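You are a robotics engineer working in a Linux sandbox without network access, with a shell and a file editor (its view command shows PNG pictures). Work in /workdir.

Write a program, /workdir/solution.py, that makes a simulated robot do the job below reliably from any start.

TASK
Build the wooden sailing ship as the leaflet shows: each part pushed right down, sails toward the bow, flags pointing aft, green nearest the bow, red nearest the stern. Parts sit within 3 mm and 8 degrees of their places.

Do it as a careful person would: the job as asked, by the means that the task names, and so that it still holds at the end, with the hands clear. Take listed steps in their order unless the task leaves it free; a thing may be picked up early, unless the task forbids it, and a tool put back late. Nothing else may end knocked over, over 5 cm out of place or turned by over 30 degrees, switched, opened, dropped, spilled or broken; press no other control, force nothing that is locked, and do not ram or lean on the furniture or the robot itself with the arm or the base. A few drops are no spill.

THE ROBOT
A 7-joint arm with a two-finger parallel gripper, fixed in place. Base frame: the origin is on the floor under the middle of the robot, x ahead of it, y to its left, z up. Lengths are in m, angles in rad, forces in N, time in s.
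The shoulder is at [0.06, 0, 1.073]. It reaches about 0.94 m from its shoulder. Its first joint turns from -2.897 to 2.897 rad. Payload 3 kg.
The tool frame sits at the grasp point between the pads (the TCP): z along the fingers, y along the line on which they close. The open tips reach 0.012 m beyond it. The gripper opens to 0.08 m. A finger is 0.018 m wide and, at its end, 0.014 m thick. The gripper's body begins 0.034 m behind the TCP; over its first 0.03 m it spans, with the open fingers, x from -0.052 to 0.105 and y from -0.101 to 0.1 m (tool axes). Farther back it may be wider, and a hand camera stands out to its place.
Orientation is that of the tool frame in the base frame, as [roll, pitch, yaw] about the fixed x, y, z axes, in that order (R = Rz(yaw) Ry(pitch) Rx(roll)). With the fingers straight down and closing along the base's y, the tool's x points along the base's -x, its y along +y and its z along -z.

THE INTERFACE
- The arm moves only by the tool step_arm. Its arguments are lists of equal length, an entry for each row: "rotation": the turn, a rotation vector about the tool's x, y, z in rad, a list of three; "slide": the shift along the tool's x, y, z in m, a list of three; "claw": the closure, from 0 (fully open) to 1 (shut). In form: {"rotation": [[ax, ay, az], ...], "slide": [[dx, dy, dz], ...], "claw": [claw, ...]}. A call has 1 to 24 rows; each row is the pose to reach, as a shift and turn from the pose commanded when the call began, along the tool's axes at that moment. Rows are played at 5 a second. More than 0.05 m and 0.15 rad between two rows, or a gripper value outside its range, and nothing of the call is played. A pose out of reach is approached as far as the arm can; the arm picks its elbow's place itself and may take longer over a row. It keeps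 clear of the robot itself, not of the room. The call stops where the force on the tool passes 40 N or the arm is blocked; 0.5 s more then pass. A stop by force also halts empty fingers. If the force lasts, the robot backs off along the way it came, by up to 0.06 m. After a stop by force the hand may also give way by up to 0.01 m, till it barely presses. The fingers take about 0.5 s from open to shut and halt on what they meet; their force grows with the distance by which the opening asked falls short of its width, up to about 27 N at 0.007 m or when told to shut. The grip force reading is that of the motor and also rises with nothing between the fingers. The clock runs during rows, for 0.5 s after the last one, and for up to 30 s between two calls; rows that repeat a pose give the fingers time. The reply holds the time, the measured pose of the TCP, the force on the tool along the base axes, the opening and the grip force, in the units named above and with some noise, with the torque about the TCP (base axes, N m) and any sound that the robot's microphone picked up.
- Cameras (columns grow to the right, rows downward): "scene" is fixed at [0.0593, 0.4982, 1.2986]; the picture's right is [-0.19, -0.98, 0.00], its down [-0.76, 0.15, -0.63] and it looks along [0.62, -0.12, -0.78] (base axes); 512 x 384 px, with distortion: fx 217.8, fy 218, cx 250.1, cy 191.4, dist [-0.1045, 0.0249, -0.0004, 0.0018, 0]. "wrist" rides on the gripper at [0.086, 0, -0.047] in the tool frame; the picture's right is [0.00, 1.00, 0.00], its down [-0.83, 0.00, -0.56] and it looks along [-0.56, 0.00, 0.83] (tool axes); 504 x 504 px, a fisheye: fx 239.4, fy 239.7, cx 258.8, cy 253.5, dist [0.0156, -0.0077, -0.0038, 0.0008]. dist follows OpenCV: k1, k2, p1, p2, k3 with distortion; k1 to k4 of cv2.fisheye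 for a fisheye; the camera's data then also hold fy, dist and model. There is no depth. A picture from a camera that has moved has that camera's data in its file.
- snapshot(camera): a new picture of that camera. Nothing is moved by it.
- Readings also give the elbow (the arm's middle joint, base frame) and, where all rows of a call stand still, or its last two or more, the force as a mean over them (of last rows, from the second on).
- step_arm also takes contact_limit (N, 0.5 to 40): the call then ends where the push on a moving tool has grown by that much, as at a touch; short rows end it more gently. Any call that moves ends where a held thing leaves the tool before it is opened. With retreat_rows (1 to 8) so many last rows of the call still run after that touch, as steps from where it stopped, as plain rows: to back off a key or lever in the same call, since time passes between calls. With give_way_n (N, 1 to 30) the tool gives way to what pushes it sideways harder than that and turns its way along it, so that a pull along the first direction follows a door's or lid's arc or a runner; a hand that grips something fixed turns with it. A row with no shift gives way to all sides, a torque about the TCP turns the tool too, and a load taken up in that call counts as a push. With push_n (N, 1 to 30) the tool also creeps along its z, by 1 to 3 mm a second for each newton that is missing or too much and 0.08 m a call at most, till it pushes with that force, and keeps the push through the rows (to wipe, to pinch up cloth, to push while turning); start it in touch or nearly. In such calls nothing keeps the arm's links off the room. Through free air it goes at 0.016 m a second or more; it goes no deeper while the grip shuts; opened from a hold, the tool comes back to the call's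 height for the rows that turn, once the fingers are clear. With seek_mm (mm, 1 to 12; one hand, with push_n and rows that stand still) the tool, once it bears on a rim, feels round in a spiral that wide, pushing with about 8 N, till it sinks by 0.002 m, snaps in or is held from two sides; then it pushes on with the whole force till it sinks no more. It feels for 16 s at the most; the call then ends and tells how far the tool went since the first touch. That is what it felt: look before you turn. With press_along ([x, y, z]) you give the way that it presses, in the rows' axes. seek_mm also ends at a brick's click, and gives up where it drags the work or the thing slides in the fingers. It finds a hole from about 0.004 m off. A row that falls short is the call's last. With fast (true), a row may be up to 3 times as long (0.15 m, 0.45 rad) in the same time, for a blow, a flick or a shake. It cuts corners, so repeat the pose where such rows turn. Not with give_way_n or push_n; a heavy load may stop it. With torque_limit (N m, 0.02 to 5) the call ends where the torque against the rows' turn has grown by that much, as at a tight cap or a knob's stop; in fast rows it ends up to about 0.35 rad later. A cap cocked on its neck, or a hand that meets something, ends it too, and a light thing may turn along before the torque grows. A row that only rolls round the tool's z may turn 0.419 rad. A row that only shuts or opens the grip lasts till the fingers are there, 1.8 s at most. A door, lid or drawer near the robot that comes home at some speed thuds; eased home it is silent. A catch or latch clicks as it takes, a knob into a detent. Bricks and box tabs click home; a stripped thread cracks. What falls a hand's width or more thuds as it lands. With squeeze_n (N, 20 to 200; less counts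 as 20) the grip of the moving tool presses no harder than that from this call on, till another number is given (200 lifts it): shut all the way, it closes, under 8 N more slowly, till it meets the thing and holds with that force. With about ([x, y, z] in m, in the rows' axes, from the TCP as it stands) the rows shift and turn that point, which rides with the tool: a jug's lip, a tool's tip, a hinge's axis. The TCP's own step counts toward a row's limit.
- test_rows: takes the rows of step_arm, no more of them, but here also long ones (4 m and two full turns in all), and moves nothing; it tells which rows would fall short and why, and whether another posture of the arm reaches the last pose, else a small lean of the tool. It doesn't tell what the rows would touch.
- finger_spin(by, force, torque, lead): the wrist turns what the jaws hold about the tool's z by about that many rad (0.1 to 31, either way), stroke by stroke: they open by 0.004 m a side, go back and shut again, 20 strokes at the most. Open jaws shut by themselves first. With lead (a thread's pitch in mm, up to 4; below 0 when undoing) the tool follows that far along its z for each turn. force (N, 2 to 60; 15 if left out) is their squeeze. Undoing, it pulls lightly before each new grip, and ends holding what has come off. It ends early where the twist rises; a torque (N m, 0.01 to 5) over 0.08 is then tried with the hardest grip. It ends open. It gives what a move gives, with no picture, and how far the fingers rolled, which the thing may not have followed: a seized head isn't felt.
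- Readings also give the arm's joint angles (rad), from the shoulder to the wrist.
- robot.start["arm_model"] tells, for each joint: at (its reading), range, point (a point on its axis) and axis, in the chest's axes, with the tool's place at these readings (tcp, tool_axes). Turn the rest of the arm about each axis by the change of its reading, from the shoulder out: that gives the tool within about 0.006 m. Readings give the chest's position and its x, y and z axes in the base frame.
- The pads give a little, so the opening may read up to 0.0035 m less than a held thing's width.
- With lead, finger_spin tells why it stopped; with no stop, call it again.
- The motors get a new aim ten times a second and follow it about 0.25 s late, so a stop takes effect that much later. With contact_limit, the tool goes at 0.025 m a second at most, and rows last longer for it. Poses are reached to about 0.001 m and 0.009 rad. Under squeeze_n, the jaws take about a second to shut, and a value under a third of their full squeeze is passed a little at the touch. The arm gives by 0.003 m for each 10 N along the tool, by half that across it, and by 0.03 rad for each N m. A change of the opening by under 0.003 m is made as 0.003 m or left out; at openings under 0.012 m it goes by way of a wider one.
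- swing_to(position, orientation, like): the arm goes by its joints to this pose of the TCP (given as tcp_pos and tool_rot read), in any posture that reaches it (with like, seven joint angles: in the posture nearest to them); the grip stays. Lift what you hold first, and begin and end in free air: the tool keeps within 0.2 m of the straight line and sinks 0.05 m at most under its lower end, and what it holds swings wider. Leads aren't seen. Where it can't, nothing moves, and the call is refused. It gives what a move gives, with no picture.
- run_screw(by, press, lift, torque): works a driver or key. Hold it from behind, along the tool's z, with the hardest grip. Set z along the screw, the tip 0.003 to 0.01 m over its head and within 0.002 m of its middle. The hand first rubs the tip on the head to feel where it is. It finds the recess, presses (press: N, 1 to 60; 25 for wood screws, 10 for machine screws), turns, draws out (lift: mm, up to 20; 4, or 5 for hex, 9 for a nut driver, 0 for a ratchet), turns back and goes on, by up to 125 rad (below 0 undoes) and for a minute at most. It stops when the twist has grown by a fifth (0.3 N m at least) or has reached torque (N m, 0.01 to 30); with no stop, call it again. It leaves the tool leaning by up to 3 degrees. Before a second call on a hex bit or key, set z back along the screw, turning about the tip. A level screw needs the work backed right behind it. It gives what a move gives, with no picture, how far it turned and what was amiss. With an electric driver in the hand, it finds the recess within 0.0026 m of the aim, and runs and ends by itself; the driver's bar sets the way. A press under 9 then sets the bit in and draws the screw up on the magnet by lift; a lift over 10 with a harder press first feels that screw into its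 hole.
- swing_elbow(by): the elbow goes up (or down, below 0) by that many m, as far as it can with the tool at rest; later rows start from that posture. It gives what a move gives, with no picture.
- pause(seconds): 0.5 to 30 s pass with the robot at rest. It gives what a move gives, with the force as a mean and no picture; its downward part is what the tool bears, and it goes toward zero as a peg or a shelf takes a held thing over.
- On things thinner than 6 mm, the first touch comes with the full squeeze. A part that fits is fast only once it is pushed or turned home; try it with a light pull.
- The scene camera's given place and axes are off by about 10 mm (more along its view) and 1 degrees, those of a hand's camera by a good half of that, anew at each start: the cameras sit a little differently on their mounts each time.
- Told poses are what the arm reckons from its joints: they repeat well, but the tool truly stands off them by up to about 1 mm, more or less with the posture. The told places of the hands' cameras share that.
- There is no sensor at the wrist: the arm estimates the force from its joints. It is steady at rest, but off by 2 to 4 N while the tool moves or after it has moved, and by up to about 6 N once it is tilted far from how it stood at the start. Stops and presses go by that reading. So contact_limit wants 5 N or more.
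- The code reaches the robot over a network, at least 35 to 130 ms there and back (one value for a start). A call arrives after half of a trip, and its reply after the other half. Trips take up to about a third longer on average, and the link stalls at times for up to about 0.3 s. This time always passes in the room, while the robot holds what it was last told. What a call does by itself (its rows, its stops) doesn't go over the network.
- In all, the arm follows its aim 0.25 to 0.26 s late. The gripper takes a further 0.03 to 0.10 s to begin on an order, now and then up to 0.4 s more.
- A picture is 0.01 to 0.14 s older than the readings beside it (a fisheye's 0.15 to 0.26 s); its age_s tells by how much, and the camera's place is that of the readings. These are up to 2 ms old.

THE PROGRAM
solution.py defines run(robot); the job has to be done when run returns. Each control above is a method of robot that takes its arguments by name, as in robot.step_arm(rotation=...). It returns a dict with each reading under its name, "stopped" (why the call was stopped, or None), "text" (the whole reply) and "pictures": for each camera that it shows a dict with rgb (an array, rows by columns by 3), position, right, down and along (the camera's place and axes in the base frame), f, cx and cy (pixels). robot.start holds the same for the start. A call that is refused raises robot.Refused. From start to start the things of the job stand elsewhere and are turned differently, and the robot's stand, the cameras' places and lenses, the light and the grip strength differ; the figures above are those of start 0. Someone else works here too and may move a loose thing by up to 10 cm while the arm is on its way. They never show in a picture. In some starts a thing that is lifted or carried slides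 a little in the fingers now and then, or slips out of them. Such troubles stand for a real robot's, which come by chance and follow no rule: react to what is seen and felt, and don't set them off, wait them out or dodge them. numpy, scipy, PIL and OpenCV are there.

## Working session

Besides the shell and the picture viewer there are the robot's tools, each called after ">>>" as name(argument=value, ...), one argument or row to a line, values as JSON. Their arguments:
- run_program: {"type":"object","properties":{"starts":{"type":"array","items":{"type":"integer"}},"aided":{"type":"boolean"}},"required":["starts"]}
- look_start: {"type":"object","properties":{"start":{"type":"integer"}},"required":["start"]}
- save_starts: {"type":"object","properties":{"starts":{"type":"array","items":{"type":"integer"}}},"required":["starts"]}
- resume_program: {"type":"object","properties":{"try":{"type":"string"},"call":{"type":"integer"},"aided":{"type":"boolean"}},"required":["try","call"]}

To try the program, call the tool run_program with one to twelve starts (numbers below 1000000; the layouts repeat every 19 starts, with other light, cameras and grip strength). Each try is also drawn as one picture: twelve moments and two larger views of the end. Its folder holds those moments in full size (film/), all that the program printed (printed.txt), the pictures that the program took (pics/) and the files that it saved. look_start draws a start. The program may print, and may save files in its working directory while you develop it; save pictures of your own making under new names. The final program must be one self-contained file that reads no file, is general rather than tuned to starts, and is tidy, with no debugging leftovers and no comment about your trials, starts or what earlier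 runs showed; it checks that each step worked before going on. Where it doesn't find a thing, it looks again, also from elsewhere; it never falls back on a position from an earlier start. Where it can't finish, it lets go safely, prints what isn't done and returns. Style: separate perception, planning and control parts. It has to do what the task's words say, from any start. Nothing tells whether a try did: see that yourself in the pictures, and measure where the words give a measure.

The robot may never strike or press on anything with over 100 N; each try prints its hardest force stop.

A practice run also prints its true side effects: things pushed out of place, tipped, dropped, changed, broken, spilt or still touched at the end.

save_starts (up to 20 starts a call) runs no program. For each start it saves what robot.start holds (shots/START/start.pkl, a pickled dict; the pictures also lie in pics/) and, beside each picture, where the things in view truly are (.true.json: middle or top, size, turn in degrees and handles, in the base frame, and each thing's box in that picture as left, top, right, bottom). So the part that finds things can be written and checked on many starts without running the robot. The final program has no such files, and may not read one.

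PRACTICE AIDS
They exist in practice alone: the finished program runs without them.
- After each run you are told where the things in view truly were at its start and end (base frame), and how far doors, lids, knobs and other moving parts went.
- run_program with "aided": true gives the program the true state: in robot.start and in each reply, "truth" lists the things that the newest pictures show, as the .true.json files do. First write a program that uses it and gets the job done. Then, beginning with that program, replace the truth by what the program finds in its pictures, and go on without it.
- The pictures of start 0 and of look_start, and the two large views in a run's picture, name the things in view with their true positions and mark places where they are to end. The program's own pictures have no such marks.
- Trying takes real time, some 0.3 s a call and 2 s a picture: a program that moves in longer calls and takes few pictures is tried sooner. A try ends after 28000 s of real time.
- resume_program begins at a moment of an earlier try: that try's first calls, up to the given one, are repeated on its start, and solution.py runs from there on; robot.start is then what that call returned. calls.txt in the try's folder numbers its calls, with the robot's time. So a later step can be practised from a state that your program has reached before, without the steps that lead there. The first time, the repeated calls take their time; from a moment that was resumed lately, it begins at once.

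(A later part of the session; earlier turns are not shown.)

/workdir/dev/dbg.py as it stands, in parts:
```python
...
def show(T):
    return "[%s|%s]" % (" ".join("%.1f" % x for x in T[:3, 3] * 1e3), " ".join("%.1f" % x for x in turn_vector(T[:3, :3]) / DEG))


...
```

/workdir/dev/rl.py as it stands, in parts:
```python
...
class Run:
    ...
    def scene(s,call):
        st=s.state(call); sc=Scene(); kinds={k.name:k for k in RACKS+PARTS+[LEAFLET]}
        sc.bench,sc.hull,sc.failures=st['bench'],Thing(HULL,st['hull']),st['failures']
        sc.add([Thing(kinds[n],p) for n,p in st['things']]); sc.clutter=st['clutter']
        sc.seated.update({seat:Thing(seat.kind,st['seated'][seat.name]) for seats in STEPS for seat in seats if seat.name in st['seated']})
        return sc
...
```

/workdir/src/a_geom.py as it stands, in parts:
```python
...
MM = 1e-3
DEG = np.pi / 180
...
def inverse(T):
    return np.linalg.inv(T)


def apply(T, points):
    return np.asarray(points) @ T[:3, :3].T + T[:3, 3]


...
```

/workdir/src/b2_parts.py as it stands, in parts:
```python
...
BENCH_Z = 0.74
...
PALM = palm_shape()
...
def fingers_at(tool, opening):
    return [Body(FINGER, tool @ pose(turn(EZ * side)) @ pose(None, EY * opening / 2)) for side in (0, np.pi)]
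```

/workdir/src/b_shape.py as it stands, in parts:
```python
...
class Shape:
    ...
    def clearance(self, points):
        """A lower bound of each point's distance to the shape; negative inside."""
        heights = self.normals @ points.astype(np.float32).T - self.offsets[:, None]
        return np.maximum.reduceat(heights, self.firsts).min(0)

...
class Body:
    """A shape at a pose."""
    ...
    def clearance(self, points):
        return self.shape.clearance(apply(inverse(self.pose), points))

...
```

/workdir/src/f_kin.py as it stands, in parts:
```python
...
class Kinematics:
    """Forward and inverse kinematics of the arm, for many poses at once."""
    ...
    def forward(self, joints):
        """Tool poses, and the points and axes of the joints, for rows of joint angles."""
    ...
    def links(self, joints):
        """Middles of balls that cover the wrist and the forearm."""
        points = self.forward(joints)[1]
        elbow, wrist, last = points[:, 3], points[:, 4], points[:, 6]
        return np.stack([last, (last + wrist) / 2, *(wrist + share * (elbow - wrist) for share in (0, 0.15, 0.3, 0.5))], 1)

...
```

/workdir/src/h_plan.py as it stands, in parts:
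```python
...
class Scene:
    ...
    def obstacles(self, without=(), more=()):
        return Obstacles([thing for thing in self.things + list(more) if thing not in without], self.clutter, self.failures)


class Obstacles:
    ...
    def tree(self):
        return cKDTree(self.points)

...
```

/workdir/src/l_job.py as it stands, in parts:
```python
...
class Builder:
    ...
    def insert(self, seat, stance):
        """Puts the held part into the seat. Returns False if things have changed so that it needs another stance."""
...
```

```bash
cd /workdir; python dev/lg.py 15 42; python dev/lg.py 15 43
```

```text
== 015_start42 ['1145/369 checkpoint cpu 476 mem 465'] ^~~~~~~~ ValueError: operands could not be broadcast together with shapes (708,) (768,)   
103/43 MOVE lifeboat@415,322 -> lifeboat direct 0.5 w23 tilt 9
   138/54 search [0.35094288 0.53870817 0.81849768]
   146/58 found [] lacking ['lifeboat']
   146/58 found ['lifeboat a-170 r-1@343,619'] lacking []
146/58 MOVE helm@13,546 -> helm direct 2.8 w16 tilt 9
   163/65 SLID 0.62 0.80 [-0.1 0 0.7|0 -6.3 0] T(1 -0 -1) y2 t1/7
   198/76 SHORT [2.9 -0.4 -1.6|0.4 -0.1 0.3] [ 0.541 0.799 -0.227 1.141 0.124 1.389 -0.223] [-0.2, -0.2, -2.0] 389, -0.223]
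   217/85 SHORT [-0.5 0 -3.4|-0.4 0.3 0] [ 1.574 0.55 0.215 1.688 -0.126 0.92 0.801] [1.1, 0.8, 0.6] .92, 0.801]
   230/92 audit lifeboat a-170 r-1@343,619 0.02 1 0.31
   230/92 found [] lacking []
   230/92 search [0.34337319 0.61879257 0.74771211]
275/106 MOVE cannon@302,450 -> cannon to port 7.0 w29 tilt nan
   287/111 pinch 0.22 open 15.2 2 [-1.5 -4.6 -1.3|0.8 -2.7 -31.5]
   303/115 press 6 short 6.4 [0.7 0.1] [-0.4 0.2] [-0. 0.5] [ 0.2 -0.6] [0.5, 0.4, -0.8]
   311/116 press 6 short 6.4 [0.4 0.1] [0.6 0. ] [-0.6 -0.1] [-0.5 -0.1] [0.8, 0.2, 0.3]
   319/117 press 6 short 6.6 [ 0.2 -0.3] [ 0.1 -0.7] [-0.3 1.1] [0.5 0.1] [0.7, -1.1, -0.6]
   327/118 press 6 short 6.1 [ 0.7 -0.6] [0.4 0.5] [-0.5 -0.1] [-0.4 -0.4] [-1.1, -0.7, 0.8]
   335/119 press 6 short 6.5 [ 0.1 -0.3] [0.2 0.6] [-0. -0.2] [-0.2 -0.3] [-1.1, -0.7, -1.3]
   343/120 press 6 short 6.1 [0.5 0.4] [-0.3 -0. ] [ 0.2 -0. ] [-0. -0.1] [-0.7, -0.5, -0.7]
   351/121 press 6 short 7.2 [0.7 0.1] [0.2 0.1] [ 0.4 -0.4] [ 0.3 -0.7] [0.1, -1.6, 0]
   359/122 press 6 short 7.6 [ 0.5 -0. ] [0.7 0. ] [-0.4 -0.2] [-0.8 -0.2] [1.8, -2.0, -1.4]
   360/122 TROUBLE the part does not go in
410/136 MOVE short mast@179,720 -> short mast bow direct 0.2 w8 tilt 0
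   437/145 press 6 short 10.1 [-0.2 0.2] [-0.2 0.1] [0.7 0.2] [-1. -0.1] [1.7, -0.2, -1.4]
446/147 MOVE long mast@124,804 -> long mast middle direct 0.3 w8 tilt 9
   448/147 SHORT [-0.4 1.0 3.0|-0.2 0.1 0.1] [ 1.222 0.859 0.398 1.199 -0.48 1.066 -2.082] [-0.2, -1.2, -2.2] 6, -2.082]
556/180 MOVE ls@21,681 -> ls middle direct 0.8 w18 tilt 0
   584/189 press 6 short 27.2 [1.3 0.7] [0.3 0.5] [-1.4 0.3] [-0.4 -0.3] [2.4, -1.4, -1.4]
   592/190 press 6 short 27.2 [0.4 1.4] [-0.4 0.1] [ 0.6 -0.4] [0.6 0.1] [0.3, -1.1, -0.6]
722/226 MOVE topmast@542,521 -> topmast stern direct 2.6 w8 tilt 18
   747/235 base 0.02 [0 -0.1 0|0 0 0] held 0.78 T(1 -0 -0) y-180 t0/0
760/237 MOVE ss@550,137 -> ss bow direct 0.7 w18 tilt 0
   784/246 SLID 0.17 0.88 [0.3 0 3.7|0.1 -3.5 -0.1] T?
907/282 MOVE yellow flag@176,437 -> yellow flag direct 1.0 w15 tilt 0
   917/287 hull again ['0.72', '0.72', '0.72', '0.72'] [0.2 1.1 0|0 0 -0.2]
   940/294 press 6 short 12.1 [ 1.2 -0.1] [0.2 1. ] [-0.7 -0.6] [-0.1 -0.4] [-0.6, -0.6, 1.1]
957/297 MOVE red flag@280,344 -> red flag direct 1.1 w15 tilt 0
   972/303 held 0.37 square [0.2 -0.7 0.1|0 0.9 0] T(1 -0 -0) y-1 t0/1
994/308 MOVE green flag@229,510 -> green flag direct 5.3 w15 tilt 27
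   1002/311 STOP stopped in row 7: the force on the tool passed its limit at 40 N (the readings are from after the stop); the commanded pose is now the measured one [236.8 497.3 755.8|-92.7 126
   1031/319 search [0.46214483 0.45127476 0.98490138]
   1039/323 sits cannon@414,452 0.19 3 [0.4 -0.3 -0.8|-2.2 1.5 -0.7] T(-3 2 0) y-0 t0/0
   1039/323 sits cannon@450,497 0.19 2 [-1.5 -0.1 0.9|-1.1 -1.0 -0.3] T(-3 2 0) y-0 t0/0
   1039/323 found [] lacking ['cannon', 'ls', 'ss', 'green flag']
   1039/323 found [] lacking ['cannon', 'ls', 'ss', 'green flag']
   1039/323 search [0.31732885 0.56304719 0.94670438]
   1045/325 SHORT [1.2 0.4 3.1|0.1 0.4 -0.2] [ 0.859 0.906 0.504 1.037 -0.339 1.712 0.155] [-0.2, -1.5, 0.2] .211]
   1049/327 sits lifeboat@353,536 0.26 2 [-0.3 1.0 0|0.1 1.8 -2.0] T(-3 2 -1) y180 t0/0
   1049/327 sits helm@278,593 0.23 3 [2.0 -1.4 -0.6|-0.5 1.4 1.8] T(-1 4 0) y1 t0/0
   1049/327 sits topmast@316,564 0.26 3 [-4.4 2.9 -0.7|2.9 1.7 0] T(-2 4 -1) y175 t0/0
   1049/327 found [] lacking ['cannon', 'ls', 'topmast', 'ss', 'green flag', 'red flag']
   1049/327 found [] lacking ['cannon', 'ls', 'topmast', 'ss', 'green flag', 'red flag']
   1049/327 search [0.39253379 0.50500223 0.88834338]
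   1053/328 SHORT [0.3 -0.2 -4.6|0.3 0.2 -0.1] [ 0.717 0.621 0.607 1.391 -0.237 1.585 0.342] [0.7, -1.9, 11.1] turn about the tool's z of: [1.92, -4.363]
   1056/329 SHORT [-1.3 0.2 4.6|-0.2 -0.3 -0.1] [ 0.684 0.796 0.517 1.065 -0.302 1.778 0.154] [1.0, 0.8, 0.2] 2429]
   1060/331 sits ls@317,563 0.28 3 [-0.2 -0.8 4.9|1.5 2.7 -0.7] T?
   1060/331 sits ss@393,505 0.27 4 [-1.4 0.5 0.9|-1.4 4.5 1.8] T(-2 1 -1) y-0 t0/0
   1060/331 found [] lacking ['cabin', 'helm', 'cannon', 'ls', 'topmast', 'ss', 'green flag', 'red flag']
   1060/331 found ['topmast a-179 r-79@360,598'] lacking ['cabin', 'helm', 'cannon', 'ls', 'ss', 'green flag', 'red flag']
   1060/331 search [0.31732886 0.5630472 0.86834338]
   1063/332 STOP stopped in row 6: the force on the tool passed its limit at 40 N (the readings are from after the stop); the commanded pose is now the measured one [244.0 604.6 971.7|86.9 -138
   1063/332 TROUBLE the arm was stopped on its way
   1063/332 search [0.26892753 0.6004045 0.82900137]
   1066/333 STOP stopped in row 4: the force on the tool passed its limit at 60 N (the readings are from after the stop); the commanded pose is now the measured one [214.2 624.9 965.5|96.9 -141
   1066/333 TROUBLE the arm was stopped on its way
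   1068/333 SHORT [5.3 -13.7 -18.2|-4.1 -0.6 -0.3] [ 1.138 0.883 0.604 1.089 -0.312 1.393 0.62 ] [0.2, 0.5, -0.9] 2209]
   1085/340 SHORT [2.5 -0.2 1.8|0.2 -0.1 0] [ 0.079 0.438 0.143 1.738 -0.131 1.14 -0.257] [1.6, -0.4, 0.8] .3237]
   1094/344 SHORT [-1.1 -1.1 -4.0|-0.5 -0.1 0.2] [ 0.806 0.468 0.595 1.778 -0.209 1.143 0.445] [-0.3, 0.9, -1.2] 3241]
   1113/354 audit topmast a-179 r-79@360,598 0.13 1 0.30
   1113/354 sits lifeboat@353,536 0.22 3 [0.2 0.8 -0.4|-0.6 1.0 -2.6] T(-3 2 -1) y180 t0/0
   1113/354 sits short mast@316,564 0.16 3 [-6.6 2.9 -0.5|1.5 3.6 -0.7] T(-2 4 -0) y-0 t0/0
   1113/354 found [] lacking ['cabin', 'helm', 'cannon', 'short mast', 'ls', 'topmast', 'ss', 'green flag', 'red flag']
   1113/354 search [0.47000177 0.4452106 0.93650138]
   1121/358 sits ls@472,444 0.13 4 [0.1 0.2 -0.6|3.2 3.5 -0.3] T?
   1121/358 found [] lacking ['cabin', 'helm', 'cannon', 'short mast', 'ls', 'topmast', 'ss', 'green flag', 'red flag']
   1121/358 found [] lacking ['cabin', 'helm', 'cannon', 'short mast', 'ls', 'topmast', 'ss', 'green flag', 'red flag']
   1121/358 search [0.31563375 0.56435552 0.85100138]
   1122/358 SAYS heard: thud
   1124/359 STOP stopped in row 6: the force on the tool passed its limit at 44 N (the readings are from after the stop); the commanded pose is now the measured one [243.5 612.8 968.8|89.0 -141
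   1124/359 TROUBLE the arm was stopped on its way
   1124/359 search [0.36041576 0.59750789 0.74889286]
   1129/361 SAYS heard: thud
   1132/362 SHORT [-0.8 -0.6 3.6|-0.4 0.4 -0.1] [ 0.356 -0.183 0.122 2.262 0.038 1.281 0.024] [1.7, -1.0, -1.5] 3989]
   1137/365 hull again ['0.32', '0.33', '0.51', '0.51'] [-0.8 10 0|0 0 -4.6]
   1137/365 sits lifeboat@361,547 0.21 2 [-1.3 -1.6 1.5|0.3 1.9 -6.3] T(-1 -1 -0) y-180 t0/0
   1137/365 sits short mast@470,447 0.07 2 [-0.6 -3.0 1.2|-1.1 2.3 -0.1] T?
   1137/365 found [] lacking ['cabin', 'helm', 'cannon', 'short mast', 'ls', 'topmast', 'ss', 'green flag', 'red flag']
   1137/365 found [] lacking ['cabin', 'helm', 'cannon', 'short mast', 'ls', 'topmast', 'ss', 'green flag', 'red flag']
   1137/365 search [0.47040388 0.44747951 0.8509592 ]
   1145/369 found ['red flag a-18 r-89@495,527', 'ls a107 r0@469,291'] lacking ['cabin', 'helm', 'cannon', 'short mast', 'ls', 'topmast', 'ss', 'green flag']
   1145/369 found ['ss a-90 r0@552,292', 'topmast a98 r0@535,291'] lacking ['cabin', 'helm', 'cannon', 'short mast', 'ls', 'topmast', 'ss', 'green flag']
ValueError: operands could not be broadcast together with shapes (708,) (768,) 
== 015_start43 ['1348/468 checkpoint cpu 393 mem 489'] he bow, small sail at the bow, small sail at the stern, green flag, yellow flag, red flag 
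102/43 MOVE lifeboat@484,513 -> lifeboat 5.3 w39 tilt 15
   106/45 seen 0.26 [-1.1 3.4 -1.9|5.4 1.6 0] T?
   106/45 search [0.48431865 0.51270316 0.7484011 ]
   112/48 found ['lifeboat@505,461'] lacking []
140/57 MOVE helm@143,469 -> helm direct 0.8 w16 tilt 0
   164/66 SLID 0.59 0.78 [0.4 0 0.2|0 -1.6 0] T(0 0 1) y180 t0/1
231/86 MOVE lifeboat@612,408 -> lifeboat direct 0.2 w23 tilt 0
   259/95 press 6 short 5.9 [ 0.1 -0.5] [ 0.6 -0.5] [0.3 0.2] [0.4 0.3] [-0.4, 0.3, 1.4]
275/98 MOVE cannon@339,320 -> cannon to starboard direct 0.5 w16 tilt 0
   303/107 press 6 short 5.9 [ 0.8 -0.1] [0.2 0.1] [ 0.3 -0.1] [0.6 0.4] [-0.2, -1.4, 1.0]
   311/108 press 6 short 2.4 [ 0.7 -0.7] [0.8 0.4] [-0.4 0.2] [ 0.5 -0.3] [1.4, -0.3, -0.5]
359/121 MOVE short mast@227,757 -> short mast bow direct 0.2 w8 tilt 0
   386/130 press 6 short 15.5 [ 0.7 -1. ] [0.9 0. ] [-0. -0.1] [ 0.2 -0. ] [-2.0, -1.3, 0.2]
   394/131 press 6 short 15.4 [ 1.8 -0.2] [-0.2 -0.5] [-0.6 0.3] [-0.3 0.6] [0.0, -0.9, 0.5]
   402/132 press 6 short 15.6 [ 0.9 -0.6] [-0.4 -0.9] [0.2 1.1] [0.6 1.5] [1.2, 0.2, 0.3]
419/135 MOVE long mast@143,811 -> long mast middle direct 0.3 w8 tilt 9
   446/144 press 6 short 13.1 [ 0.8 -1.3] [-0.5 -0.3] [1.5 1.1] [1.2 0.1] [-0.9, 0.9, -0.1]
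759/235 MOVE ss a-42 r0@328,250 -> ss middle direct 3.1 w18 tilt 15
   787/244 press 6 short 26.5 [ 0.7 -0.6] [0.5 0.3] [-0.4 0. ] [-0.3 0.1] [-0.3, -1.0, 0.3]
   795/245 press 6 short 26.0 [ 1. -0.2] [ 0.1 -0.5] [-0.2 0.7] [0.4 0.9] [-0.6, -1.7, 0.7]
   803/246 press 6 short 26.3 [ 1.4 -0.7] [0.2 0.2] [-0.3 0.3] [-0.1 0.2] [0.0, -0.8, 0.6]
820/249 MOVE ss a-90 r32@572,143 -> ss stern 5.2 w0 tilt 0
   828/251 search [0.57209017 0.14276169 0.76026421]
   840/257 found ['ss a-90 r32@572,143'] lacking []
840/257 MOVE ss a-90 r32@572,143 -> ss stern 5.2 w0 tilt 0
   849/259 search [0.57195004 0.14201857 0.76051961]
   862/265 found ['ss a-159 r16@617,115'] lacking []
862/265 MOVE ss a-159 r16@617,115 -> ss stern 15.0 w18 tilt 20
   870/267 SHORT [2.9 1.4 -7.5|-0.7 1.0 0] [ 0.178 0.497 0.04 2.164 -0.813 0.475 -2.244] [-1.8, -0.5, 15.3] bow: [0.2789, 0.043, 1.3109]
   874/268 TROUBLE the fingers missed the part
902/277 MOVE ss a179 r0@660,261 -> ss stern 10.7 w18 tilt 27
   931/286 laid ss a105 r0@664,269 0.25 [-0.6 0.3 1.4|0.5 0 0.1] T?
   931/286 search [0.66393699 0.27054175 0.75539716]
   937/289 found [] lacking ['ss']
   937/289 found [] lacking ['ss']
   949/294 SHORT [2.8 0.2 -1.2|-0.1 -0.2 0] [ 1.286 0.93 0.236 0.918 -0.117 1.468 0.438] [0.8, -0.5, -0.1] .438]
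   980/310 found [] lacking ['ss']
   1022/331 found ['ss a-179 r0@652,251'] lacking []
1022/331 MOVE ss a-179 r0@652,251 -> ss stern 10.9 w18 tilt 27
   1049/340 laid ss a104 r0@664,269 0.25 [-0.5 0.2 1.1|-0.1 0 0] T?
   1049/340 search [0.66393877 0.27054075 0.75539716]
   1055/343 found [] lacking ['ss']
   1055/343 found [] lacking ['ss']
   1097/364 found [] lacking ['ss']
   1139/385 found ['ss a-179 r0@653,251'] lacking []
1139/385 MOVE ss a-179 r0@653,251 -> ss stern 11.1 w18 tilt 18
   1166/394 laid ss a74 r0@659,335 0.30 [1.9 -0.3 -2.5|0.2 -30.4 0.3] T?
   1166/394 search [0.65981583 0.33400434 0.75539716]
   1172/397 found ['ss a-179 r0@672,313'] lacking []
1172/397 MOVE ss a-179 r0@672,313 -> ss stern 11.1 w18 tilt 18
   1200/406 laid ss a89 r0@659,335 0.26 [0.9 -0.4 -1.6|-0.4 -15.0 0] T?
   1200/406 search [0.65981766 0.33400541 0.75539716]
   1206/409 found ['ss a-179 r0@671,315'] lacking []
1210/411 MOVE ss a179 r0@671,315 -> ss stern 10.7 w18 tilt 27
   1238/420 laid ss a105 r0@663,269 0.25 [-0.8 -0.1 2.0|0.7 0 0.2] T?
   1238/420 search [0.6639547 0.27053172 0.75539716]
   1244/423 found [] lacking ['ss']
   1244/423 found [] lacking ['ss']
   1286/444 sits cannon@377,427 0.20 2 [0.7 -0.4 0.2|-2.3 -3.2 -2.8] T(1 0 0) y0 t0/0
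   1286/444 sits ss@432,411 0.09 2 [1.1 -0.5 0|-0.6 -3.5 1.0] T(-15 -0 4) y7 t7/0
   1286/444 found ['ss a-179 r0@652,250', 'ls a-85 r-6@-235,820'] lacking ['ss']
   1286/444 search [0.43244355 0.4112604 0.94670243]
   1298/450 sits topmast@431,413 0.11 4 [-3.6 0.1 0.7|0.5 3.5 0.5] T(-16 0 5) y3 t7/0
   1298/450 found [] lacking ['topmast', 'ss']
   1298/450 found [] lacking ['topmast', 'ss']
1298/450 MOVE ls a-85 r-6@-235,820 -> ls bow 6.7 w0 tilt 30
   1304/452 seen 0.00 [-0.2 0.5 1.3|-0.1 2.2 0.5] T?
   1304/452 search [-0.23510415 0.82020886 0.8801016 ]
   1313/456 found [] lacking ['ls', 'topmast', 'ss']
1313/456 MOVE ss a-179 r0@652,250 -> None 9.6 w18 tilt 27
   1318/457 SHORT [2.8 -0.4 -1.3|-0.1 0 0.1] [ 0.405 0.62 052 1.93 1.011 0.377 -1.574] [1.0, 0.8, 0] .574]
   1342/465 laid ss a105 r0@664,269 0.25 [-0.5 0.5 0.9|0 0 0] T?
   1342/465 search [0.66393116 0.27054505 0.75539716]
   1348/468 found ['ss a-179 r0@653,251'] lacking ['ls', 'topmast', 'ss']
   1348/468 found [] lacking ['ls', 'topmast', 'ss']
```

```bash
cd /workdir; ls runs/015_start42 | head; sed -n 1000,1003p runs/015_start42/calls.txt | cut -c1-400; python dev/lg.py 15 42 994 1031; grep -h "SHORT" runs/015_start42/log.txt | head -2 | cut -c1-420; python dev/lg.py 15 42 125 140
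```

```text
calls.txt
film
film.png
log.txt
pics
printed.txt
solution.py
state.pkl
1000 1201.2 s step_arm
1001 1201.3 s snapshot
1002 1203.6 s step_arm
1003 1204.6 s step_arm
== 015_start42 ['1145/369 checkpoint cpu 476 mem 465'] ^~~~~~~~ ValueError: operands could not be broadcast together with shapes (708,) (768,)   
994/308 SEATED red flag
994/308 sits red flag@306,575 0.51 2 [1.6 0.2 0.7|1.4 -0.5 0.5] T(1 -2 1) y0 t0/0
994/308 MOVE green flag@229,510 -> green flag direct 5.3 w15 tilt 27
998/310 seen 0.76 [0 0.7 0.2|0 0 -0.7] 
1001/311 again 0.75 [0 0 0.3|0 0 0.6]
1002/311 STOP stopped in row 7: the force on the tool passed its limit at 40 N (the readings are from after the stop); the commanded pose is now the measured one [236.8 497.3 755.8|-92.7 126
1004/312 again 0.71 [-0.2 -0.4 0.4|0 0 -0.2]
1006/313 pinch 0.84 open 14.4 1 [-0.2 0.6 -0.1|0.1 0.4 -0.3]
1009/314 held 0.83 square [0.2 -0.5 -0.3|0 0.2 0] 
1014/316 hull 0.69 True [2.8 -0.7 0|0 0 0.4]
1014/316 base 0.66 [2.8 -0.6 0.4|0 0 0] held 0.91 
1018/317 base 0.62 [2.5 -0.6 0.6|0 0.1 0] held 0.91 
1022/317 press 6 short 1.1 [1.1 0.4] [-0.3 0.2] [-0.2 -0.3] [0.3 0.6] [1.2, -0.9, -0.4]
1023/317 press 14 short 1.0 [0.7 0.3] [-1.2, -1.4, 2.3]
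1031/319 SEATED green flag
1031/319 sits green flag@462,451 0.44 2 [-2.0 -3.3 3.1|-3.2 -0.7 -4.0] 
1031/319 search [0.46214483 0.45127476 0.98490138]
ValueError: operands could not be broadcast together with shapes (708,) (768,) 
 270 c198 p76 SHORT [2.9 -0.4 -1.6|0.4 -0.1 0.3] [ 0.541  0.799 -0.227  1.141  0.124  1.389 -0.223] [-0.2, -0.2, -2.0] 389, -0.223]
 289 c217 p85 SHORT [-0.5 -0.0 -3.4|-0.4 0.3 0.0] [ 1.574  0.55   0.215  1.688 -0.126  0.92   0.801] [1.1, 0.8, 0.6] .92, 0.801]
== 015_start42 ['1145/369 checkpoint cpu 476 mem 465'] ^~~~~~~~ ValueError: operands could not be broadcast together with shapes (708,) (768,)   
126/52 base 0.73 [-0.2 -0.1 0.6|0 0.1 -0.1] held 0.81 T(-0 -0 -1) y0 t0/0
130/52 press 6 short -0.1 [-0.8 0.2] [ 1.2 -0.4] [-0.5 0.1] [-0.3 -0.1] [1.6, -1.2, -1.0]
131/52 press 14 short -0.1 [-0.3 -0.1] [1.5, -0.6, -2.3]
138/54 SEATED lifeboat
138/54 sits lifeboat@351,539 0.51 2 [-2.9 -0.6 -3.6|-1.2 2.3 0.3] T(-1 -1 -0) y0 t0/0
138/54 search [0.35094288 0.53870817 0.81849768]
ValueError: operands could not be broadcast together with shapes (708,) (768,) 
```

```bash
cd /workdir; cat dev/common.py | head -70; cat src/f_kin.py
```

```text
import pickle,glob,sys,time,json
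sys.path.insert(0,'/workdir/dev')
for f in ['a_geom','b_shape','b2_parts','b3_kinds','c_cam','d_fit','e_find','e2_room','e3_track','f_kin','g_grasp','h_plan','i_moves']:
    if glob.glob(f'/workdir/src/{f}.py'): exec(compile(open(f'/workdir/src/{f}.py').read(),f'/workdir/src/{f}.py','exec'))
import view as vw
CAM=pose(Rotation.from_matrix(np.array([[0,1,0],[-0.8275,0,-0.5615],[-0.5615,0,0.8275]]).T).as_matrix(),(0.086,0,-0.047))
def loadv(run,start):
    d=pickle.load(open(f'/workdir/runs/{run:03d}_start{start}/views.pkl','rb')); out=[]
    for x in d['views']:
        v=View(x['pic'],x['tool'],x['opening']); v.tag=x['tag']; v.truth=x.get('truth'); v.joints=x['joints']; out.append(v)
    return out
def loadp(run):
    out=[]
    for p in vw.pics(run)[1:]:
        v=View(p,None,0.08); v.tool=v.told@inverse(CAM); out.append(v)
    return out
def truths(V):
    seen={}
    for v in V:
        for t in v.truth or []: seen[(t['name'],tuple(t['centre']))]=t
    return list(seen.values())
def ortho(v,T,w,h,res):
    a,b=np.meshgrid((np.arange(int(w/res))+.5)*res-w/2,h/2-(np.arange(int(h/res))+.5)*res)
    uv=v.project(apply(T,np.stack([a,b,0*a],-1))).astype(np.float32)
    return cv2.remap(v.rgb,uv,None,cv2.INTER_CUBIC)
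def crop(v,c,size,n,pts=(),up=EZ):
    """pinhole crop looking at c; pts: list of (points,color)"""
    e=v.camera[:3,3]; a=unit(c-e); r=unit(np.cross(a,up if abs(a@up)<0.995 else v.camera[:3,1])); u=np.cross(r,a)
    im=vw.bright(ortho(v,pose(np.array([r,u,-a]).T,c),size,size,size/n*0.9999)).copy(); D=np.linalg.norm(c-e)
    for P,col in pts:
        Q=P-e; k=D/(Q@a)*n/size
        for x,y in zip(Q@r*k+n/2-.5,-(Q@u)*k+n/2-.5):
            if abs(x)<1e4 and abs(y)<1e4: cv2.circle(im,(int(x*16),int(y*16)),12,col,-1,cv2.LINE_AA,4)
    return im
def overlay(v,bodies,c,size,n,col=(0,0,255)):
    return crop(v,c,size,n,[(apply(b.pose,visible_edges(v,b,bodies)[0]),col) for b in bodies])
def shape_fit(make,par,free,items,reaches=(4,3,2,2,1.5),mount=False,spread=None,lam=1.0):
    """items: list of [pose, views, others]; refines par[free] and poses"""
    for reach in reaches:
        sh=make(par); D=[]
        for k in free:
            p2=dict(par); p2[k]+=1e-3; s2=make(p2)
            D.append((s2.edge_points-sh.edge_points)/1e-3 if s2.edge_points.shape==sh.edge_points.shape else 0*sh.edge_points)
        D=np.array(D).reshape(len(free),-1,3) if free else np.zeros((0,len(sh.edge_points),3)); tree=cKDTree(sh.edge_points); n=len(free)+6*len(items)+6
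        sp=spread if spread is not None else [.01]*3+[.2]*3
        A=np.diag([lam]*len(free)+list(1/np.square(sp))*len(items)+([1e4]*3+[1e3]*3 if mount else [1e16]*6)); b=np.zeros(n); st=[0,0,0]
        bodies=[Body(sh,it[0]) for it in items]
        for i,(B,it) in enumerate(zip(bodies,items)):
            for v in it[1]:
                m=EdgeMatch(v,B,it[2],reach)
                if not len(m.points): continue
                w,g,o,wt=m.terms(reach*0.6); idx=tree.query(m.points)[1]
                J=np.zeros((len(w),n)); J[:,:len(free)]=np.einsum('knc,nc->nk',D[:,idx],g@B.pose[:3,:3])
                J[:,len(free)+6*i:len(free)+6*i+6]=twist_jacobian(w,g,B.middle); cam=v.camera
                J[:,-6:]=-twist_jacobian(apply(inverse(cam),w),g@cam[:3,:3],0)
                A+=(J.T*wt)@J; b+=(J.T*wt)@o; st[0]+=(wt*o*o).sum(); st[1]+=wt.sum(); st[2]+=m.weight.sum()
        x=np.linalg.solve(A,b)
        for k,d in zip(free,x): par[k]+=d
        for i,(B,it) in enumerate(zip(bodies,items)): it[0]=nudged(B.pose,x[len(free)+6*i:len(free)+6*i+6],B.middle)
        View.mount_error=View.mount_error@pose(turn(x[-3:]),x[-6:-3])
    sd=np.sqrt(np.diag(np.linalg.inv(A)))
    print('rms %.2f support %.2f'%(np.sqrt(st[0]/st[1]),st[1]/st[2]),' '.join('%s=%.2f(%.2f)'%(k,par[k],s) for k,s in zip(free,sd)))
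def show(T): return str((T[:3,3]*1e3).round(2))+' '+str((Rotation.from_matrix(T[:3,:3]).as_euler('xyz')/DEG).round(2))
def tagged(V,t): return [v for v in V if v.tag==t]
def grid(im,T0,res,step=0.01,w=None):
    h,w=im.shape[:2]; im=im.copy()
    for k in range(-60,61):
        x=int(w/2+(k*step-T0[0])/res); y=int(h/2-(k*step-T0[1])/res)
        if 0<=x<w: cv2.line(im,(x,0),(x,h),(0,0,255) if k else (255,0,0),1); cv2.putText(im,str(int(round(k*step*1000))),(x+2,10),0,0.35,(0,0,0))
        if 0<=y<h: cv2.line(im,(0,y),(w,y),(0,0,255) if k else (255,0,0),1); cv2.putText(im,str(int(round(k*step*1000))),(2,y-2),0,0.35,(0,0,0))


# =============================================================================
# Planning: the arm's postures
# =============================================================================

class Kinematics:
    """Forward and inverse kinematics of the arm, for many poses at once."""

    def __init__(self, start):
        model = start["arm_model"]
        chest = pose(np.array(start["chest axes"]).T, start["chest position"])
        self.zero = np.array(model["at"])
        self.low, self.high = np.array(model["range"]).T
        self.low[3] = max(self.low[3], 0.55)  # the elbow is straight a little below this
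        self.points = apply(chest, model["point"])
        self.axes = unit(np.array(model["axis"]) @ chest[:3, :3].T)
        axes = Rotation.from_matrix(np.array(model["tool_axes"]).T).as_matrix()
        self.tool = chest @ pose(axes, model["tcp"])
        self.shoulder = self.points[0]

    def forward(self, joints):
        """Tool poses, and the points and axes of the joints, for rows of joint angles."""
        count = len(joints)
        R, t = np.tile(np.eye(3), (count, 1, 1)), np.zeros((count, 3))
        points, axes = np.empty((count, 7, 3)), np.empty((count, 7, 3))
        for j in range(7):
            points[:, j], axes[:, j] = R @ self.points[j] + t, R @ self.axes[j]
            K = np.cross(np.eye(3), self.axes[j])
            angle = (joints[:, j] - self.zero[j])[:, None, None]
            R = R @ (np.eye(3) + np.sin(angle) * K + (1 - np.cos(angle)) * (K @ K))
            t = points[:, j] - R @ self.points[j]
        tools = np.tile(np.eye(4), (count, 1, 1))
        tools[:, :3, :3], tools[:, :3, 3] = R @ self.tool[:3, :3], R @ self.tool[:3, 3] + t
        return tools, points, axes

    def links(self, joints):
        """Middles of balls that cover the wrist and the forearm."""
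        points = self.forward(joints)[1]
        elbow, wrist, last = points[:, 3], points[:, 4], points[:, 6]
        return np.stack([last, (last + wrist) / 2, *(wrist + share * (elbow - wrist) for share in (0, 0.15, 0.3, 0.5))], 1)

    def strain(self, joints):
        """A cost for postures near the ends of the joints' ranges or with the arm stretched."""
        spare = np.minimum(joints - self.low, self.high - joints)
        return np.sum(np.clip(1 - spare / 0.35, 0, 1) ** 2, 1) * 2

    def elbow_sag(self, joints):
        """How much lower the elbow is than in the natural posture for the same pose of the tool."""
        natural = self.solve(self.forward(joints[None])[0], joints)[0][0]
        elbows = self.forward(np.array([natural, joints]))[1][:, 3, 2]
        return elbows[0] - elbows[1]

    def natural(self, targets):
        """A rough elbow-up posture for each target."""
        wrist = targets[:, :3, 3] - 0.2 * targets[:, :3, 2] - self.shoulder
        azimuth = np.arctan2(wrist[:, 1], wrist[:, 0])
        joints = np.tile([0.0, 0.3, 0.0, 1.8, 0.0, 1.2, 0.0], (len(targets), 1))
        R = targets[:, :3, :3]
        yaw = np.arctan2(-R[:, 1, 0] - R[:, 0, 1], R[:, 1, 1] - R[:, 0, 0])
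        middle = (self.low[6] + self.high[6]) / 2
        joints[:, 0] = azimuth
        joints[:, 6] = (azimuth - yaw - middle + np.pi) % (2 * np.pi) - np.pi + middle
        return joints

    def solve(self, targets, seeds=None, margin=0.1, steps=32):
        """Joint angles for the targets, and whether each is reached with that margin to the joints' ends."""
        targets = np.asarray(targets)
        rest = self.natural(targets)
        low, high = self.low + margin, self.high - margin
        q = np.clip(rest if seeds is None else np.broadcast_to(seeds, rest.shape), low, high)
        for step in range(steps + 1):
            tools, points, axes = self.forward(q)
            spin = turn_vector(targets[:, :3, :3] @ tools[:, :3, :3].transpose(0, 2, 1))
            error = np.concatenate([targets[:, :3, 3] - tools[:, :3, 3], 0.3 * spin], 1)
            if step == steps:
                break
            J = np.concatenate([np.cross(axes, tools[:, None, :3, 3] - points), 0.3 * axes], 2).transpose(0, 2, 1)
            wish = np.zeros_like(q)
            if step < steps - 10:
                wish[:, 2] = -0.2 * q[:, 2]
                wish += np.maximum(low + 0.3 - q, 0) * 0.4 - np.maximum(q - high + 0.3, 0) * 0.4
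            free = np.ones_like(q)
            for _ in range(2):
                Jf = J * free[:, None]
                rhs = error - (Jf @ wish[..., None])[..., 0]
                gain = np.linalg.solve(Jf @ Jf.transpose(0, 2, 1) + 3e-4 * np.eye(6), rhs[..., None])
                move = (Jf.transpose(0, 2, 1) @ gain)[..., 0] + wish * free
                free = free * ~(((q <= low) & (move < 0)) | ((q >= high) & (move > 0)))
            move *= np.minimum(1, 0.4 / (np.abs(move).max(1, keepdims=True) + 1e-9))
            q = np.clip(q + move, low, high)
        return q, np.linalg.norm(error, axis=1) < 1.5 * MM
```

```bash
cd /workdir; cat > dev/near.py <<'E'
from rl import *
def near(r,call,tool,opening,n=4,skip=None):
    sc=r.scene(call); out=[]
    names=['body','box','camera','bracket','link7','pilot']
    for t in sc.things:
        P=apply(t.pose,t.shape.rough); L=apply(inverse(tool),P)
        for nm,s in zip(names,PALM.solids):
            c=(L@s.normals.T-s.offsets).max(1); k=c.argmin(); out.append((c[k],nm,t,L[k]))
        for f in fingers_at(tool,opening):
            c=f.clearance(P); k=c.argmin(); out.append((c[k],'finger',t,L[k]))
    out.sort(key=lambda x:x[0])
    for c,nm,t,L in out[:n]: print('  %.1f'%(c*1e3),nm,t.kind.name,(t.middle*1e3).round(),'at tool',(L*1e3).round())
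    print('  bench: palm %.1f finger %.1f'%(1e3*(apply(tool,PALM.outmost)[:,2].min()-BENCH_Z),1e3*(min(f.lowest for f in fingers_at(tool,opening))-BENCH_Z)))
if __name__=='__main__':
    r=Run(15,42); m=r.d['pics'][311]; print(show(m['tool']),m['joints']); near(r,1002,m['tool'],m['opening'],6)
E
OMP_NUM_THREADS=1 python dev/near.py; python dev/lg.py 15 39 660 700; python dev/lg.py 15 39 760 800; python dev/lg.py 15 43 862 875
```

```text
[234.52 498.12 755.75] [-179.74   26.88 -107.48] [ 1.431  0.656 -0.286  2.431 -0.431 -0.436  0.417]
  2.3 finger green flag [229. 510. 758.] at tool [-11.  10.  -1.]
  2.9 finger green flag [229. 510. 758.] at tool [-2. -9.  1.]
  14.3 body hull [410. 492. 790.] at tool [ -33. -115.  -20.]
  18.0 box hull [410. 492. 790.] at tool [-69. -34. -27.]
  20.0 body green flag [229. 510. 758.] at tool [-16.  -1. -14.]
  26.0 finger hull [410. 492. 790.] at tool [-35. -51.  36.]
  bench: palm 6.1 finger 3.1
== 015_start39 ['856/275 checkpoint cpu 338 mem 517'] ^~~~~~~~ ValueError: operands could not be broadcast together with shapes (768,) (708,)   
667/213 SEATED ls middle
667/213 sits ls@335,576 0.90 2 [-1.5 -0.6 -0.5|0.2 -0.4 -0.2] T?
667/213 MOVE ls a-165 r8@-8,709 -> ls stern 13.2 w18 tilt 25
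671/215 seen 0.73 [0.5 0.1 0|-0.2 0.1 -0.3] T(0 -1 2) y-0 t163/163
673/215 lag [-4.3 -1.9 -9.9|0.6 -0.4 0.1]
674/215 SHORT [-4.3 -1.9 -9.9|0.5 -0.4 0.1] [ 1.415 1.325 0.534 0.654 -0.302 1.632 -2.974] [0.3, -4.7, 20] elbow: [0.0679, 0.326, 1.081]
674/215 TROUBLE the arm fell short
674/215 MOVE ls a-165 r9@-8,709 -> ls stern 13.2 w18 tilt 25
675/215 lag [3.1 1.5 9.8|0.1 0.1 0]
676/215 SHORT [3.1 1.5 9.8|0.1 0.1 0] [ 1.388 1.258 0.548 0.74 -0.297 1.62 -2.958] [-0.2, -0.5, -1.0] -2.958]
676/215 TROUBLE the arm fell short
676/215 MOVE ls a-165 r9@-8,709 -> ls stern 13.2 w18 tilt 25
681/217 seen 0.72 [-0.2 -1.5 -0.5|0.1 -0.2 -0.5] T(1 -1 2) y0 t164/163
683/217 lag [-3.4 -1.5 -9.4|-0.1 -0.2 0.1]
684/217 SHORT [-3.4 -1.4 -9.4|-0.1 -0.2 0.1] [ 1.407 1.311 0.538 0.688 -0.316 1.611 -2.979] [-1.2, -4.3, 19.9] lbow: [0.0711, 0.326, 1.0859]
684/217 TROUBLE the arm fell short
684/217 MOVE ls a-165 r9@-7,709 -> ls stern 13.2 w18 tilt 25
685/217 lag [3.6 1.4 9.5|-0.3 0.1 0]
686/217 SHORT [3.5 1.4 9.6|-0.3 0.1 0] [ 1.393 1.258 0.545 0.737 -0.314 1.616 -2.965] [-0.1, -0.1, -0.9] .965]
686/217 TROUBLE the arm fell short
686/217 MOVE ls a-165 r9@-7,709 -> ls stern 13.2 w18 tilt 25
691/219 seen 0.76 [-0.8 0 0|0 -0.5 0.5] T(-0 -0 2) y-0 t164/163
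693/219 lag [-3.4 -1.5 -9.6|0.1 -0.2 -0.1]
694/219 SHORT [-3.5 -1.5 -9.5|0.2 -0.2 -0.1] [ 1.395 1.297 0.543 0.719 -0.318 1.588 -2.969] [-2.0, -3.2, 18.0] lbow: [0.074, 0.3261, 1.0899]
694/219 TROUBLE the arm fell short
694/219 MOVE ls a-166 r8@-7,709 -> ls stern 13.1 w18 tilt 25
695/219 lag [3.3 1.5 10|0 0.2 0]
696/219 SHORT [3.2 1.6 9.9|0 0.2 0] [ 1.374 1.243 0.555 0.78 -0.312 1.585 -2.958] [-0.1, -0.5, -1.2] .958]
696/219 TROUBLE the arm fell short
696/219 MOVE ls a-166 r8@-7,709 -> ls stern 13.1 w18 tilt 25
ValueError: operands could not be broadcast together with shapes (768,) (708,) 
== 015_start39 ['856/275 checkpoint cpu 338 mem 517'] ^~~~~~~~ ValueError: operands could not be broadcast together with shapes (768,) (708,)   
762/239 again 0.46 [0.2 -0.1 0|-0.1 0 0.1]
764/240 pinch 0.94 open 17.5 1 [0.6 -0.3 -0.4|0.2 -0.3 0]
767/241 held 0.96 square [0.5 -0.2 -0.2|0.4 -0.4 -0.2] T(4 -2 8) y-138 t119/90
772/243 hull 0.87 True [-3.0 0 0|0 0 -0.2]
772/243 base 0.78 [-0.1 -0.6 -0.7|0.2 0.2 0] held 0.93 T(-7 5 4) y0 t29/0
774/243 lag [-2.5 -0.6 -6.6|-0.7 -0.4 0.2]
775/243 SHORT [-2.6 -0.5 -5.8|-0.7 -0.4 0.2] [ 1.965 0.935 -0.754 1.292 -0.117 1.442 2.053] [-1.3, 1.1, 12.3] 011, 0.2892, 1.2122]
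777/244 base 0.83 [0 -0.6 -0.9|0.3 0.1 0] held 0.20 T(4 -2 16) y1 t17/1
778/244 lag [2.2 -1.3 4.2|0.6 0.6 -0.1]
779/244 SHORT [2.3 -1.3 4.2|0.6 0.6 -0.1] [ 1.951 0.955 -0.737 1.297 -0.103 1.422 2.059] [-0.4, -0.5, -0.4] .422, 2.059]
782/244 press 6 short 6.2 [-0.8 0.6] [1.1 0.2] [-0.4 -0.2] [-0.2 0.4] [-0.1, 1.1, 1.4]
783/244 press 14 short 4.9 [-0.7 1.1] [-0.4, -1.6, 1.4]
787/245 base 0.65 [-0.1 -0.6 -0.8|0.2 0.1 0] held 0.21 T(4 -3 16) y0 t17/0
791/245 press 6 short -5.6 [0. 0.2] [-0.2 -0.8] [-0.4 0.2] [ 0.7 -0.2] [-0.4, 0.4, 1.0]
792/245 press 14 short -9.1 [-0.9 -0.5] [1.1, -0.1, 0.7]
800/247 SEATED ls stern
800/247 sits ls@257,638 0.05 2 [0.1 0.6 0.1|-0.2 -1.2 0.1] T?
800/247 search [0.25748388 0.63842592 0.86834113]
ValueError: operands could not be broadcast together with shapes (768,) (708,) 
== 015_start43 ['1348/468 checkpoint cpu 393 mem 489'] he bow, small sail at the bow, small sail at the stern, green flag, yellow flag, red flag 
862/265 found ['ss a-159 r16@617,115'] lacking []
862/265 MOVE ss a-159 r16@617,115 -> ss stern 15.0 w18 tilt 20
867/267 seen 0.69 [0.8 0.6 -0.1|0.1 -1.3 0.1] T?
869/267 lag [3.0 1.4 -7.6|-0.6 0.9 0.1]
870/267 SHORT [2.9 1.4 -7.5|-0.7 1.0 0] [ 0.178 0.497 0.04 2.164 -0.813 0.475 -2.244] [-1.8, -0.5, 15.3] bow: [0.2789, 0.043, 1.3109]
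871/268 again 0.63 [0.1 0 0|0 0 0.1]
874/268 TROUBLE the fingers missed the part
874/268 MOVE ss a-161 r16@618,115 -> ss stern 17.0 w18 tilt 19
```

```bash
cd /workdir; cat > /tmp/t.py <<'E'
import sys; sys.path.insert(0,'/workdir/dev')
from near import *
def fk(r,q):
    kin=Kinematics(r.d['start']); return kin.forward(np.array([q]))[0][0],kin
for run,st,call,q,op in [(15,39,674,[1.415,1.325,0.534,0.654,-0.302,1.632,-2.974],.027),(15,39,775,[1.965,0.935,-0.754,1.292,-0.117,1.442,2.053],.018),(15,43,870,[0.178,0.497,0.04,2.164,-0.813,0.475,-2.244],.027),(15,42,1053,[0.717,0.621,0.607,1.391,-0.237,1.585,0.342],.08),(15,42,1002,[1.431,0.656,-0.286,2.431,-0.431,-0.436,0.417],.024)]:
    r=Run(run,st); T,kin=fk(r,q); print(st,call,show(T)); near(r,call,T,op,4)
    sc=r.scene(call); ob=sc.obstacles(); L=kin.links(np.array([q]))[0]; print('  links',(ob.tree.query(L)[0]*1e3).round(),(L[:,2]*1e3).round())
    if len(sc.clutter): print('  clutter',len(sc.clutter),(Body(PALM,T).clearance(sc.clutter).min()*1e3).round(1))
print(kin.low,kin.high)
E
OMP_NUM_THREADS=1 python /tmp/t.py; ls runs/015_start39/film runs/015_start39/pics | head -20
```

```text
39 674 [ -8.45 712.17 808.08] [-169.6    23.81   90.85]
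  3.9 finger large sail [ -8. 709. 770.] at tool [-10.  30.  14.]
  4.4 finger large sail [ -8. 709. 770.] at tool [-10. -11.  14.]
  13.6 finger rack of the large sails [-10. 645. 774.] at tool [-22. -40.  23.]
  29.0 camera mast rack [ 99. 820. 751.] at tool [137.  47. -18.]
  bench: palm 61.1 finger 51.4
  links [114. 171. 231. 231. 235. 262.] [ 898.  963. 1027. 1035. 1043. 1054.]
  clutter 7132 26.8
39 775 [247.36 647.67 944.6 ] [178.63  44.83 140.81]
  26.3 finger short mast [259. 637. 851.] at tool [17. -1. 36.]
  26.3 finger short mast [259. 637. 851.] at tool [17. -1. 36.]
  59.7 finger helm [222. 666. 859.] at tool [70. -3. 27.]
  59.7 finger helm [222. 666. 859.] at tool [70. -3. 27.]
  bench: palm 159.3 finger 191.1
  links [137. 197. 261. 283. 314. 360.] [1016. 1067. 1119. 1133. 1147. 1166.]
  clutter 7132 142.4
43 870 [616.55 113.24 805.09] [163.   -10.58   4.13]
  1.8 finger small sail [617. 115. 767.] at tool [  8. -25.  11.]
  2.4 finger small sail [617. 115. 767.] at tool [ 7. 14. 12.]
  45.4 body small sail [617. 115. 767.] at tool [  8. -29.  11.]
  46.3 box rack of the small sails [479. 184. 769.] at tool [-99. -31. -12.]
  bench: palm 63.9 finger 46.6
  links [112. 164. 214. 260. 311. 357.] [ 899.  954. 1009. 1055. 1100. 1160.]
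  clutter 6076 45.7
42 1053 [ 299.75  583.73 1015.77] [-179.68  -20.92 -123.28]
  14.5 finger red flag [308. 570. 985.] at tool [  2. -25.  15.]
  25.5 finger topmast [316. 564. 937.] at tool [ -9. -21.  35.]
  28.4 finger red flag [308. 570. 985.] at tool [-2.  3. 22.]
  28.7 finger yellow flag [ 383.  512. 1005.] at tool [ 12. -94.   6.]
  bench: palm 298.8 finger 263.4
  links [117. 173. 233. 239. 258. 300.] [1109. 1174. 1239. 1247. 1254. 1265.]
  clutter 6456 266.8
42 1002 [235.75 497.73 755.18] [-179.69   26.79 -107.49]
  2.5 finger green flag [229. 510. 758.] at tool [-11.  11.  -2.]
  4.6 finger green flag [229. 510. 758.] at tool [-2. -7.  1.]
  14.1 body hull [410. 492. 790.] at tool [ -33. -114.  -20.]
  17.4 box hull [410. 492. 790.] at tool [-70. -33. -28.]
  bench: palm 5.7 finger 2.5
  links [ 87. 135. 185. 210. 241. 285.] [ 844.  874.  904.  960. 1015. 1089.]
  clutter 6456 218.5
[-2.86234 -1.72788 -2.86234  0.55    -2.86234 -0.57596 -3.64774] [2.86234 1.72788 2.86234 3.03687 2.86234 3.12414 2.07694]
runs/015_start39/film:
00_0s.png
01_40s.png
02_78s.png
03_137s.png
04_193s.png
05_280s.png
06_453s.png
07_622s.png
08_855s.png
09_1000s.png
10_1168s.png
11_1307s.png

runs/015_start39/pics:
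000_scene.json
000_scene.png
000_wrist.json
000_wrist.png
002_wrist.json
```

```bash
cd /workdir; cat > /tmp/t.py <<'E'
import sys; sys.path.insert(0,'/workdir/dev')
from rl import *
rows=[]
for run,st in [(13,38),(15,38),(15,39),(15,42),(15,43)]:
    r=Run(run,st)
    for m in r.d['pics']:
        T=m['tool']; h=lambda x,z:(apply(T,np.array([[x,y,z] for y in (-18,18)])*MM)[:,2].min()-BENCH_Z)*1e3
        if min(h(-53,-34),h(105,-34))<6: rows.append((st,m['call'],round(np.arccos(-T[2,2])/DEG),*[round(h(*p),1) for p in ((-53,-34),(-53,-45),(105,-34),(105,-40),(108,-44))]))
for x in rows: print(*x)
E
OMP_NUM_THREADS=1 python /tmp/t.py; ls runs/009_start6/pics | grep scene.png; cat dev/view.py | head -40
```

```text
42 1004 27 70.0 79.8 -1.5 3.9 6.1
42 1006 27 70.1 79.9 -2.4 3.0 5.1
43 913 27 69.6 79.4 -1.6 3.8 6.0
43 915 27 69.6 79.4 -1.6 3.8 6.0
43 1032 27 70.3 80.1 -0.5 4.9 7.1
43 1034 27 70.2 80.0 -0.6 4.8 7.0
43 1220 27 69.3 79.1 -1.9 3.5 5.7
43 1222 27 69.4 79.2 -1.8 3.6 5.8
43 1325 26 70.1 79.9 -0.4 5.0 7.2
43 1327 26 70.1 79.9 -0.4 5.0 7.2
000_scene.png
149_scene.png
151_scene.png
153_scene.png
155_scene.png
import numpy as np, cv2, json, glob
def load(f):
    d=json.load(open(f[:-4]+'.json')); d={k:(np.array(v) if isinstance(v,list) else v) for k,v in d.items()}
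    d['rgb']=cv2.imread(f)[:,:,::-1].copy(); return d
def pics(run,cam='wrist'):
    g=glob.glob(f'/workdir/runs/{run:03d}_*')[0]
    return [load(f) for f in sorted(glob.glob(f'{g}/pics/*_{cam}.png'),key=lambda s:int(s.split('/')[-1].split('_')[0]))]
def proj(c,P):
    Q=(np.asarray(P,float)-c['position'])@np.array([c['right'],c['down'],c['along']]).T
    k=c['dist']
    if c['model']=='fisheye':
        r=np.hypot(Q[...,0],Q[...,1])+1e-12; t=np.arctan2(r,Q[...,2]); t2=t*t
        s=t*(1+t2*(k[0]+t2*(k[1]+t2*(k[2]+t2*k[3]))))/r
        x,y=Q[...,0]*s,Q[...,1]*s
    else:
        x0,y0=Q[...,0]/Q[...,2],Q[...,1]/Q[...,2]; r2=x0*x0+y0*y0; s=1+r2*(k[0]+r2*(k[1]+r2*k[4]))
        x=x0*s+2*k[2]*x0*y0+k[3]*(r2+2*x0*x0); y=y0*s+k[2]*(r2+2*y0*y0)+2*k[3]*x0*y0
    return np.stack([c['f']*x+c['cx'],c['fy']*y+c['cy']],-1)
def plane(c,o,u,v,w,h,res):
    a,b=np.meshgrid((np.arange(int(w/res))+.5)*res-w/2,(np.arange(int(h/res))+.5)*res-h/2)
    uv=proj(c,np.asarray(o)+a[...,None]*np.asarray(u)+b[...,None]*np.asarray(v)).astype(np.float32)
    return cv2.remap(c['rgb'],uv[...,0],uv[...,1],cv2.INTER_CUBIC)
def facing(c,t,w,h,n,up=(0,0,1)):
    a=np.asarray(t)-c['position']; a/=np.linalg.norm(a); r=np.cross(a,up); r/=np.linalg.norm(r)
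    return plane(c,t,r,np.cross(a,r),w,h,w/n)
def bright(im,g=None):
    g=g or 235/np.percentile(im,97); return np.clip(255*(im*g/255.)**0.8,0,255).astype(np.uint8)
def sheet(ims,cols,f='/workdir/tmp/a.png'):
    H=max(i.shape[0] for i in ims); W=max(i.shape[1] for i in ims); rows=-(-len(ims)//cols)
    o=np.zeros((rows*H,cols*W,3),np.uint8)
    for k,i in enumerate(ims): o[k//cols*H:k//cols*H+i.shape[0],k%cols*W:k%cols*W+i.shape[1]]=i
    cv2.imwrite(f,o[:,:,::-1])
```

```bash
cd /workdir; for d in runs/015_* runs/013_* runs/012_*; do echo $d $(stat -c %y $d/solution.py | cut -c12-19) $(stat -c %y $d/$( [ -f $d/log.txt ] && echo log.txt || echo views.pkl) | cut -c12-19) $(stat -c %y $d/calls.txt | cut -c12-19) $(wc -l < $d/calls.txt) $(grep -c snapshot $d/calls.txt) $(tail -1 $d/calls.txt); done; free -m; nproc; df -h /workdir | tail -1; du -sh runs
```

```text
runs/015_start38 17:18:51 17:50:32 00:00:00 1043 333 1043 1267.8 s step_arm
runs/015_start39 17:18:51 17:47:24 00:00:00 856 275 856 1307.4 s snapshot
runs/015_start42 17:18:54 17:58:54 00:00:00 1145 369 1145 1527.3 s snapshot
runs/015_start43 17:18:54 18:01:12 00:00:00 1349 468 1349 1779.2 s step_arm
runs/013_start38 16:24:26 16:49:51 00:00:00 1090 387 1090 1294.8 s snapshot
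runs/012_start30 14:39:43 14:40:54 00:00:00 64 32 64 70.5 s snapshot
runs/012_start31 14:39:27 14:40:33 00:00:00 60 30 60 67.0 s snapshot
runs/012_start32 14:39:48 14:40:59 00:00:00 64 32 64 69.6 s snapshot
runs/012_start33 14:39:45 14:40:55 00:00:00 62 31 62 69.6 s snapshot
runs/012_start34 14:39:50 14:41:04 00:00:00 64 32 64 70.1 s snapshot
runs/012_start35 14:39:26 14:40:33 00:00:00 62 31 62 67.9 s snapshot
runs/012_start36 14:39:25 14:40:36 00:00:00 64 32 64 72.0 s snapshot
runs/012_start37 14:39:26 14:40:36 00:00:00 64 32 64 71.5 s snapshot
               total        used        free      shared  buff/cache   available
Mem:            3984         289        3634          13         295        3695
Swap:              0           0           0
2
/dev/vda        252G  3.1G   79G   4% /
1.6G	runs
```

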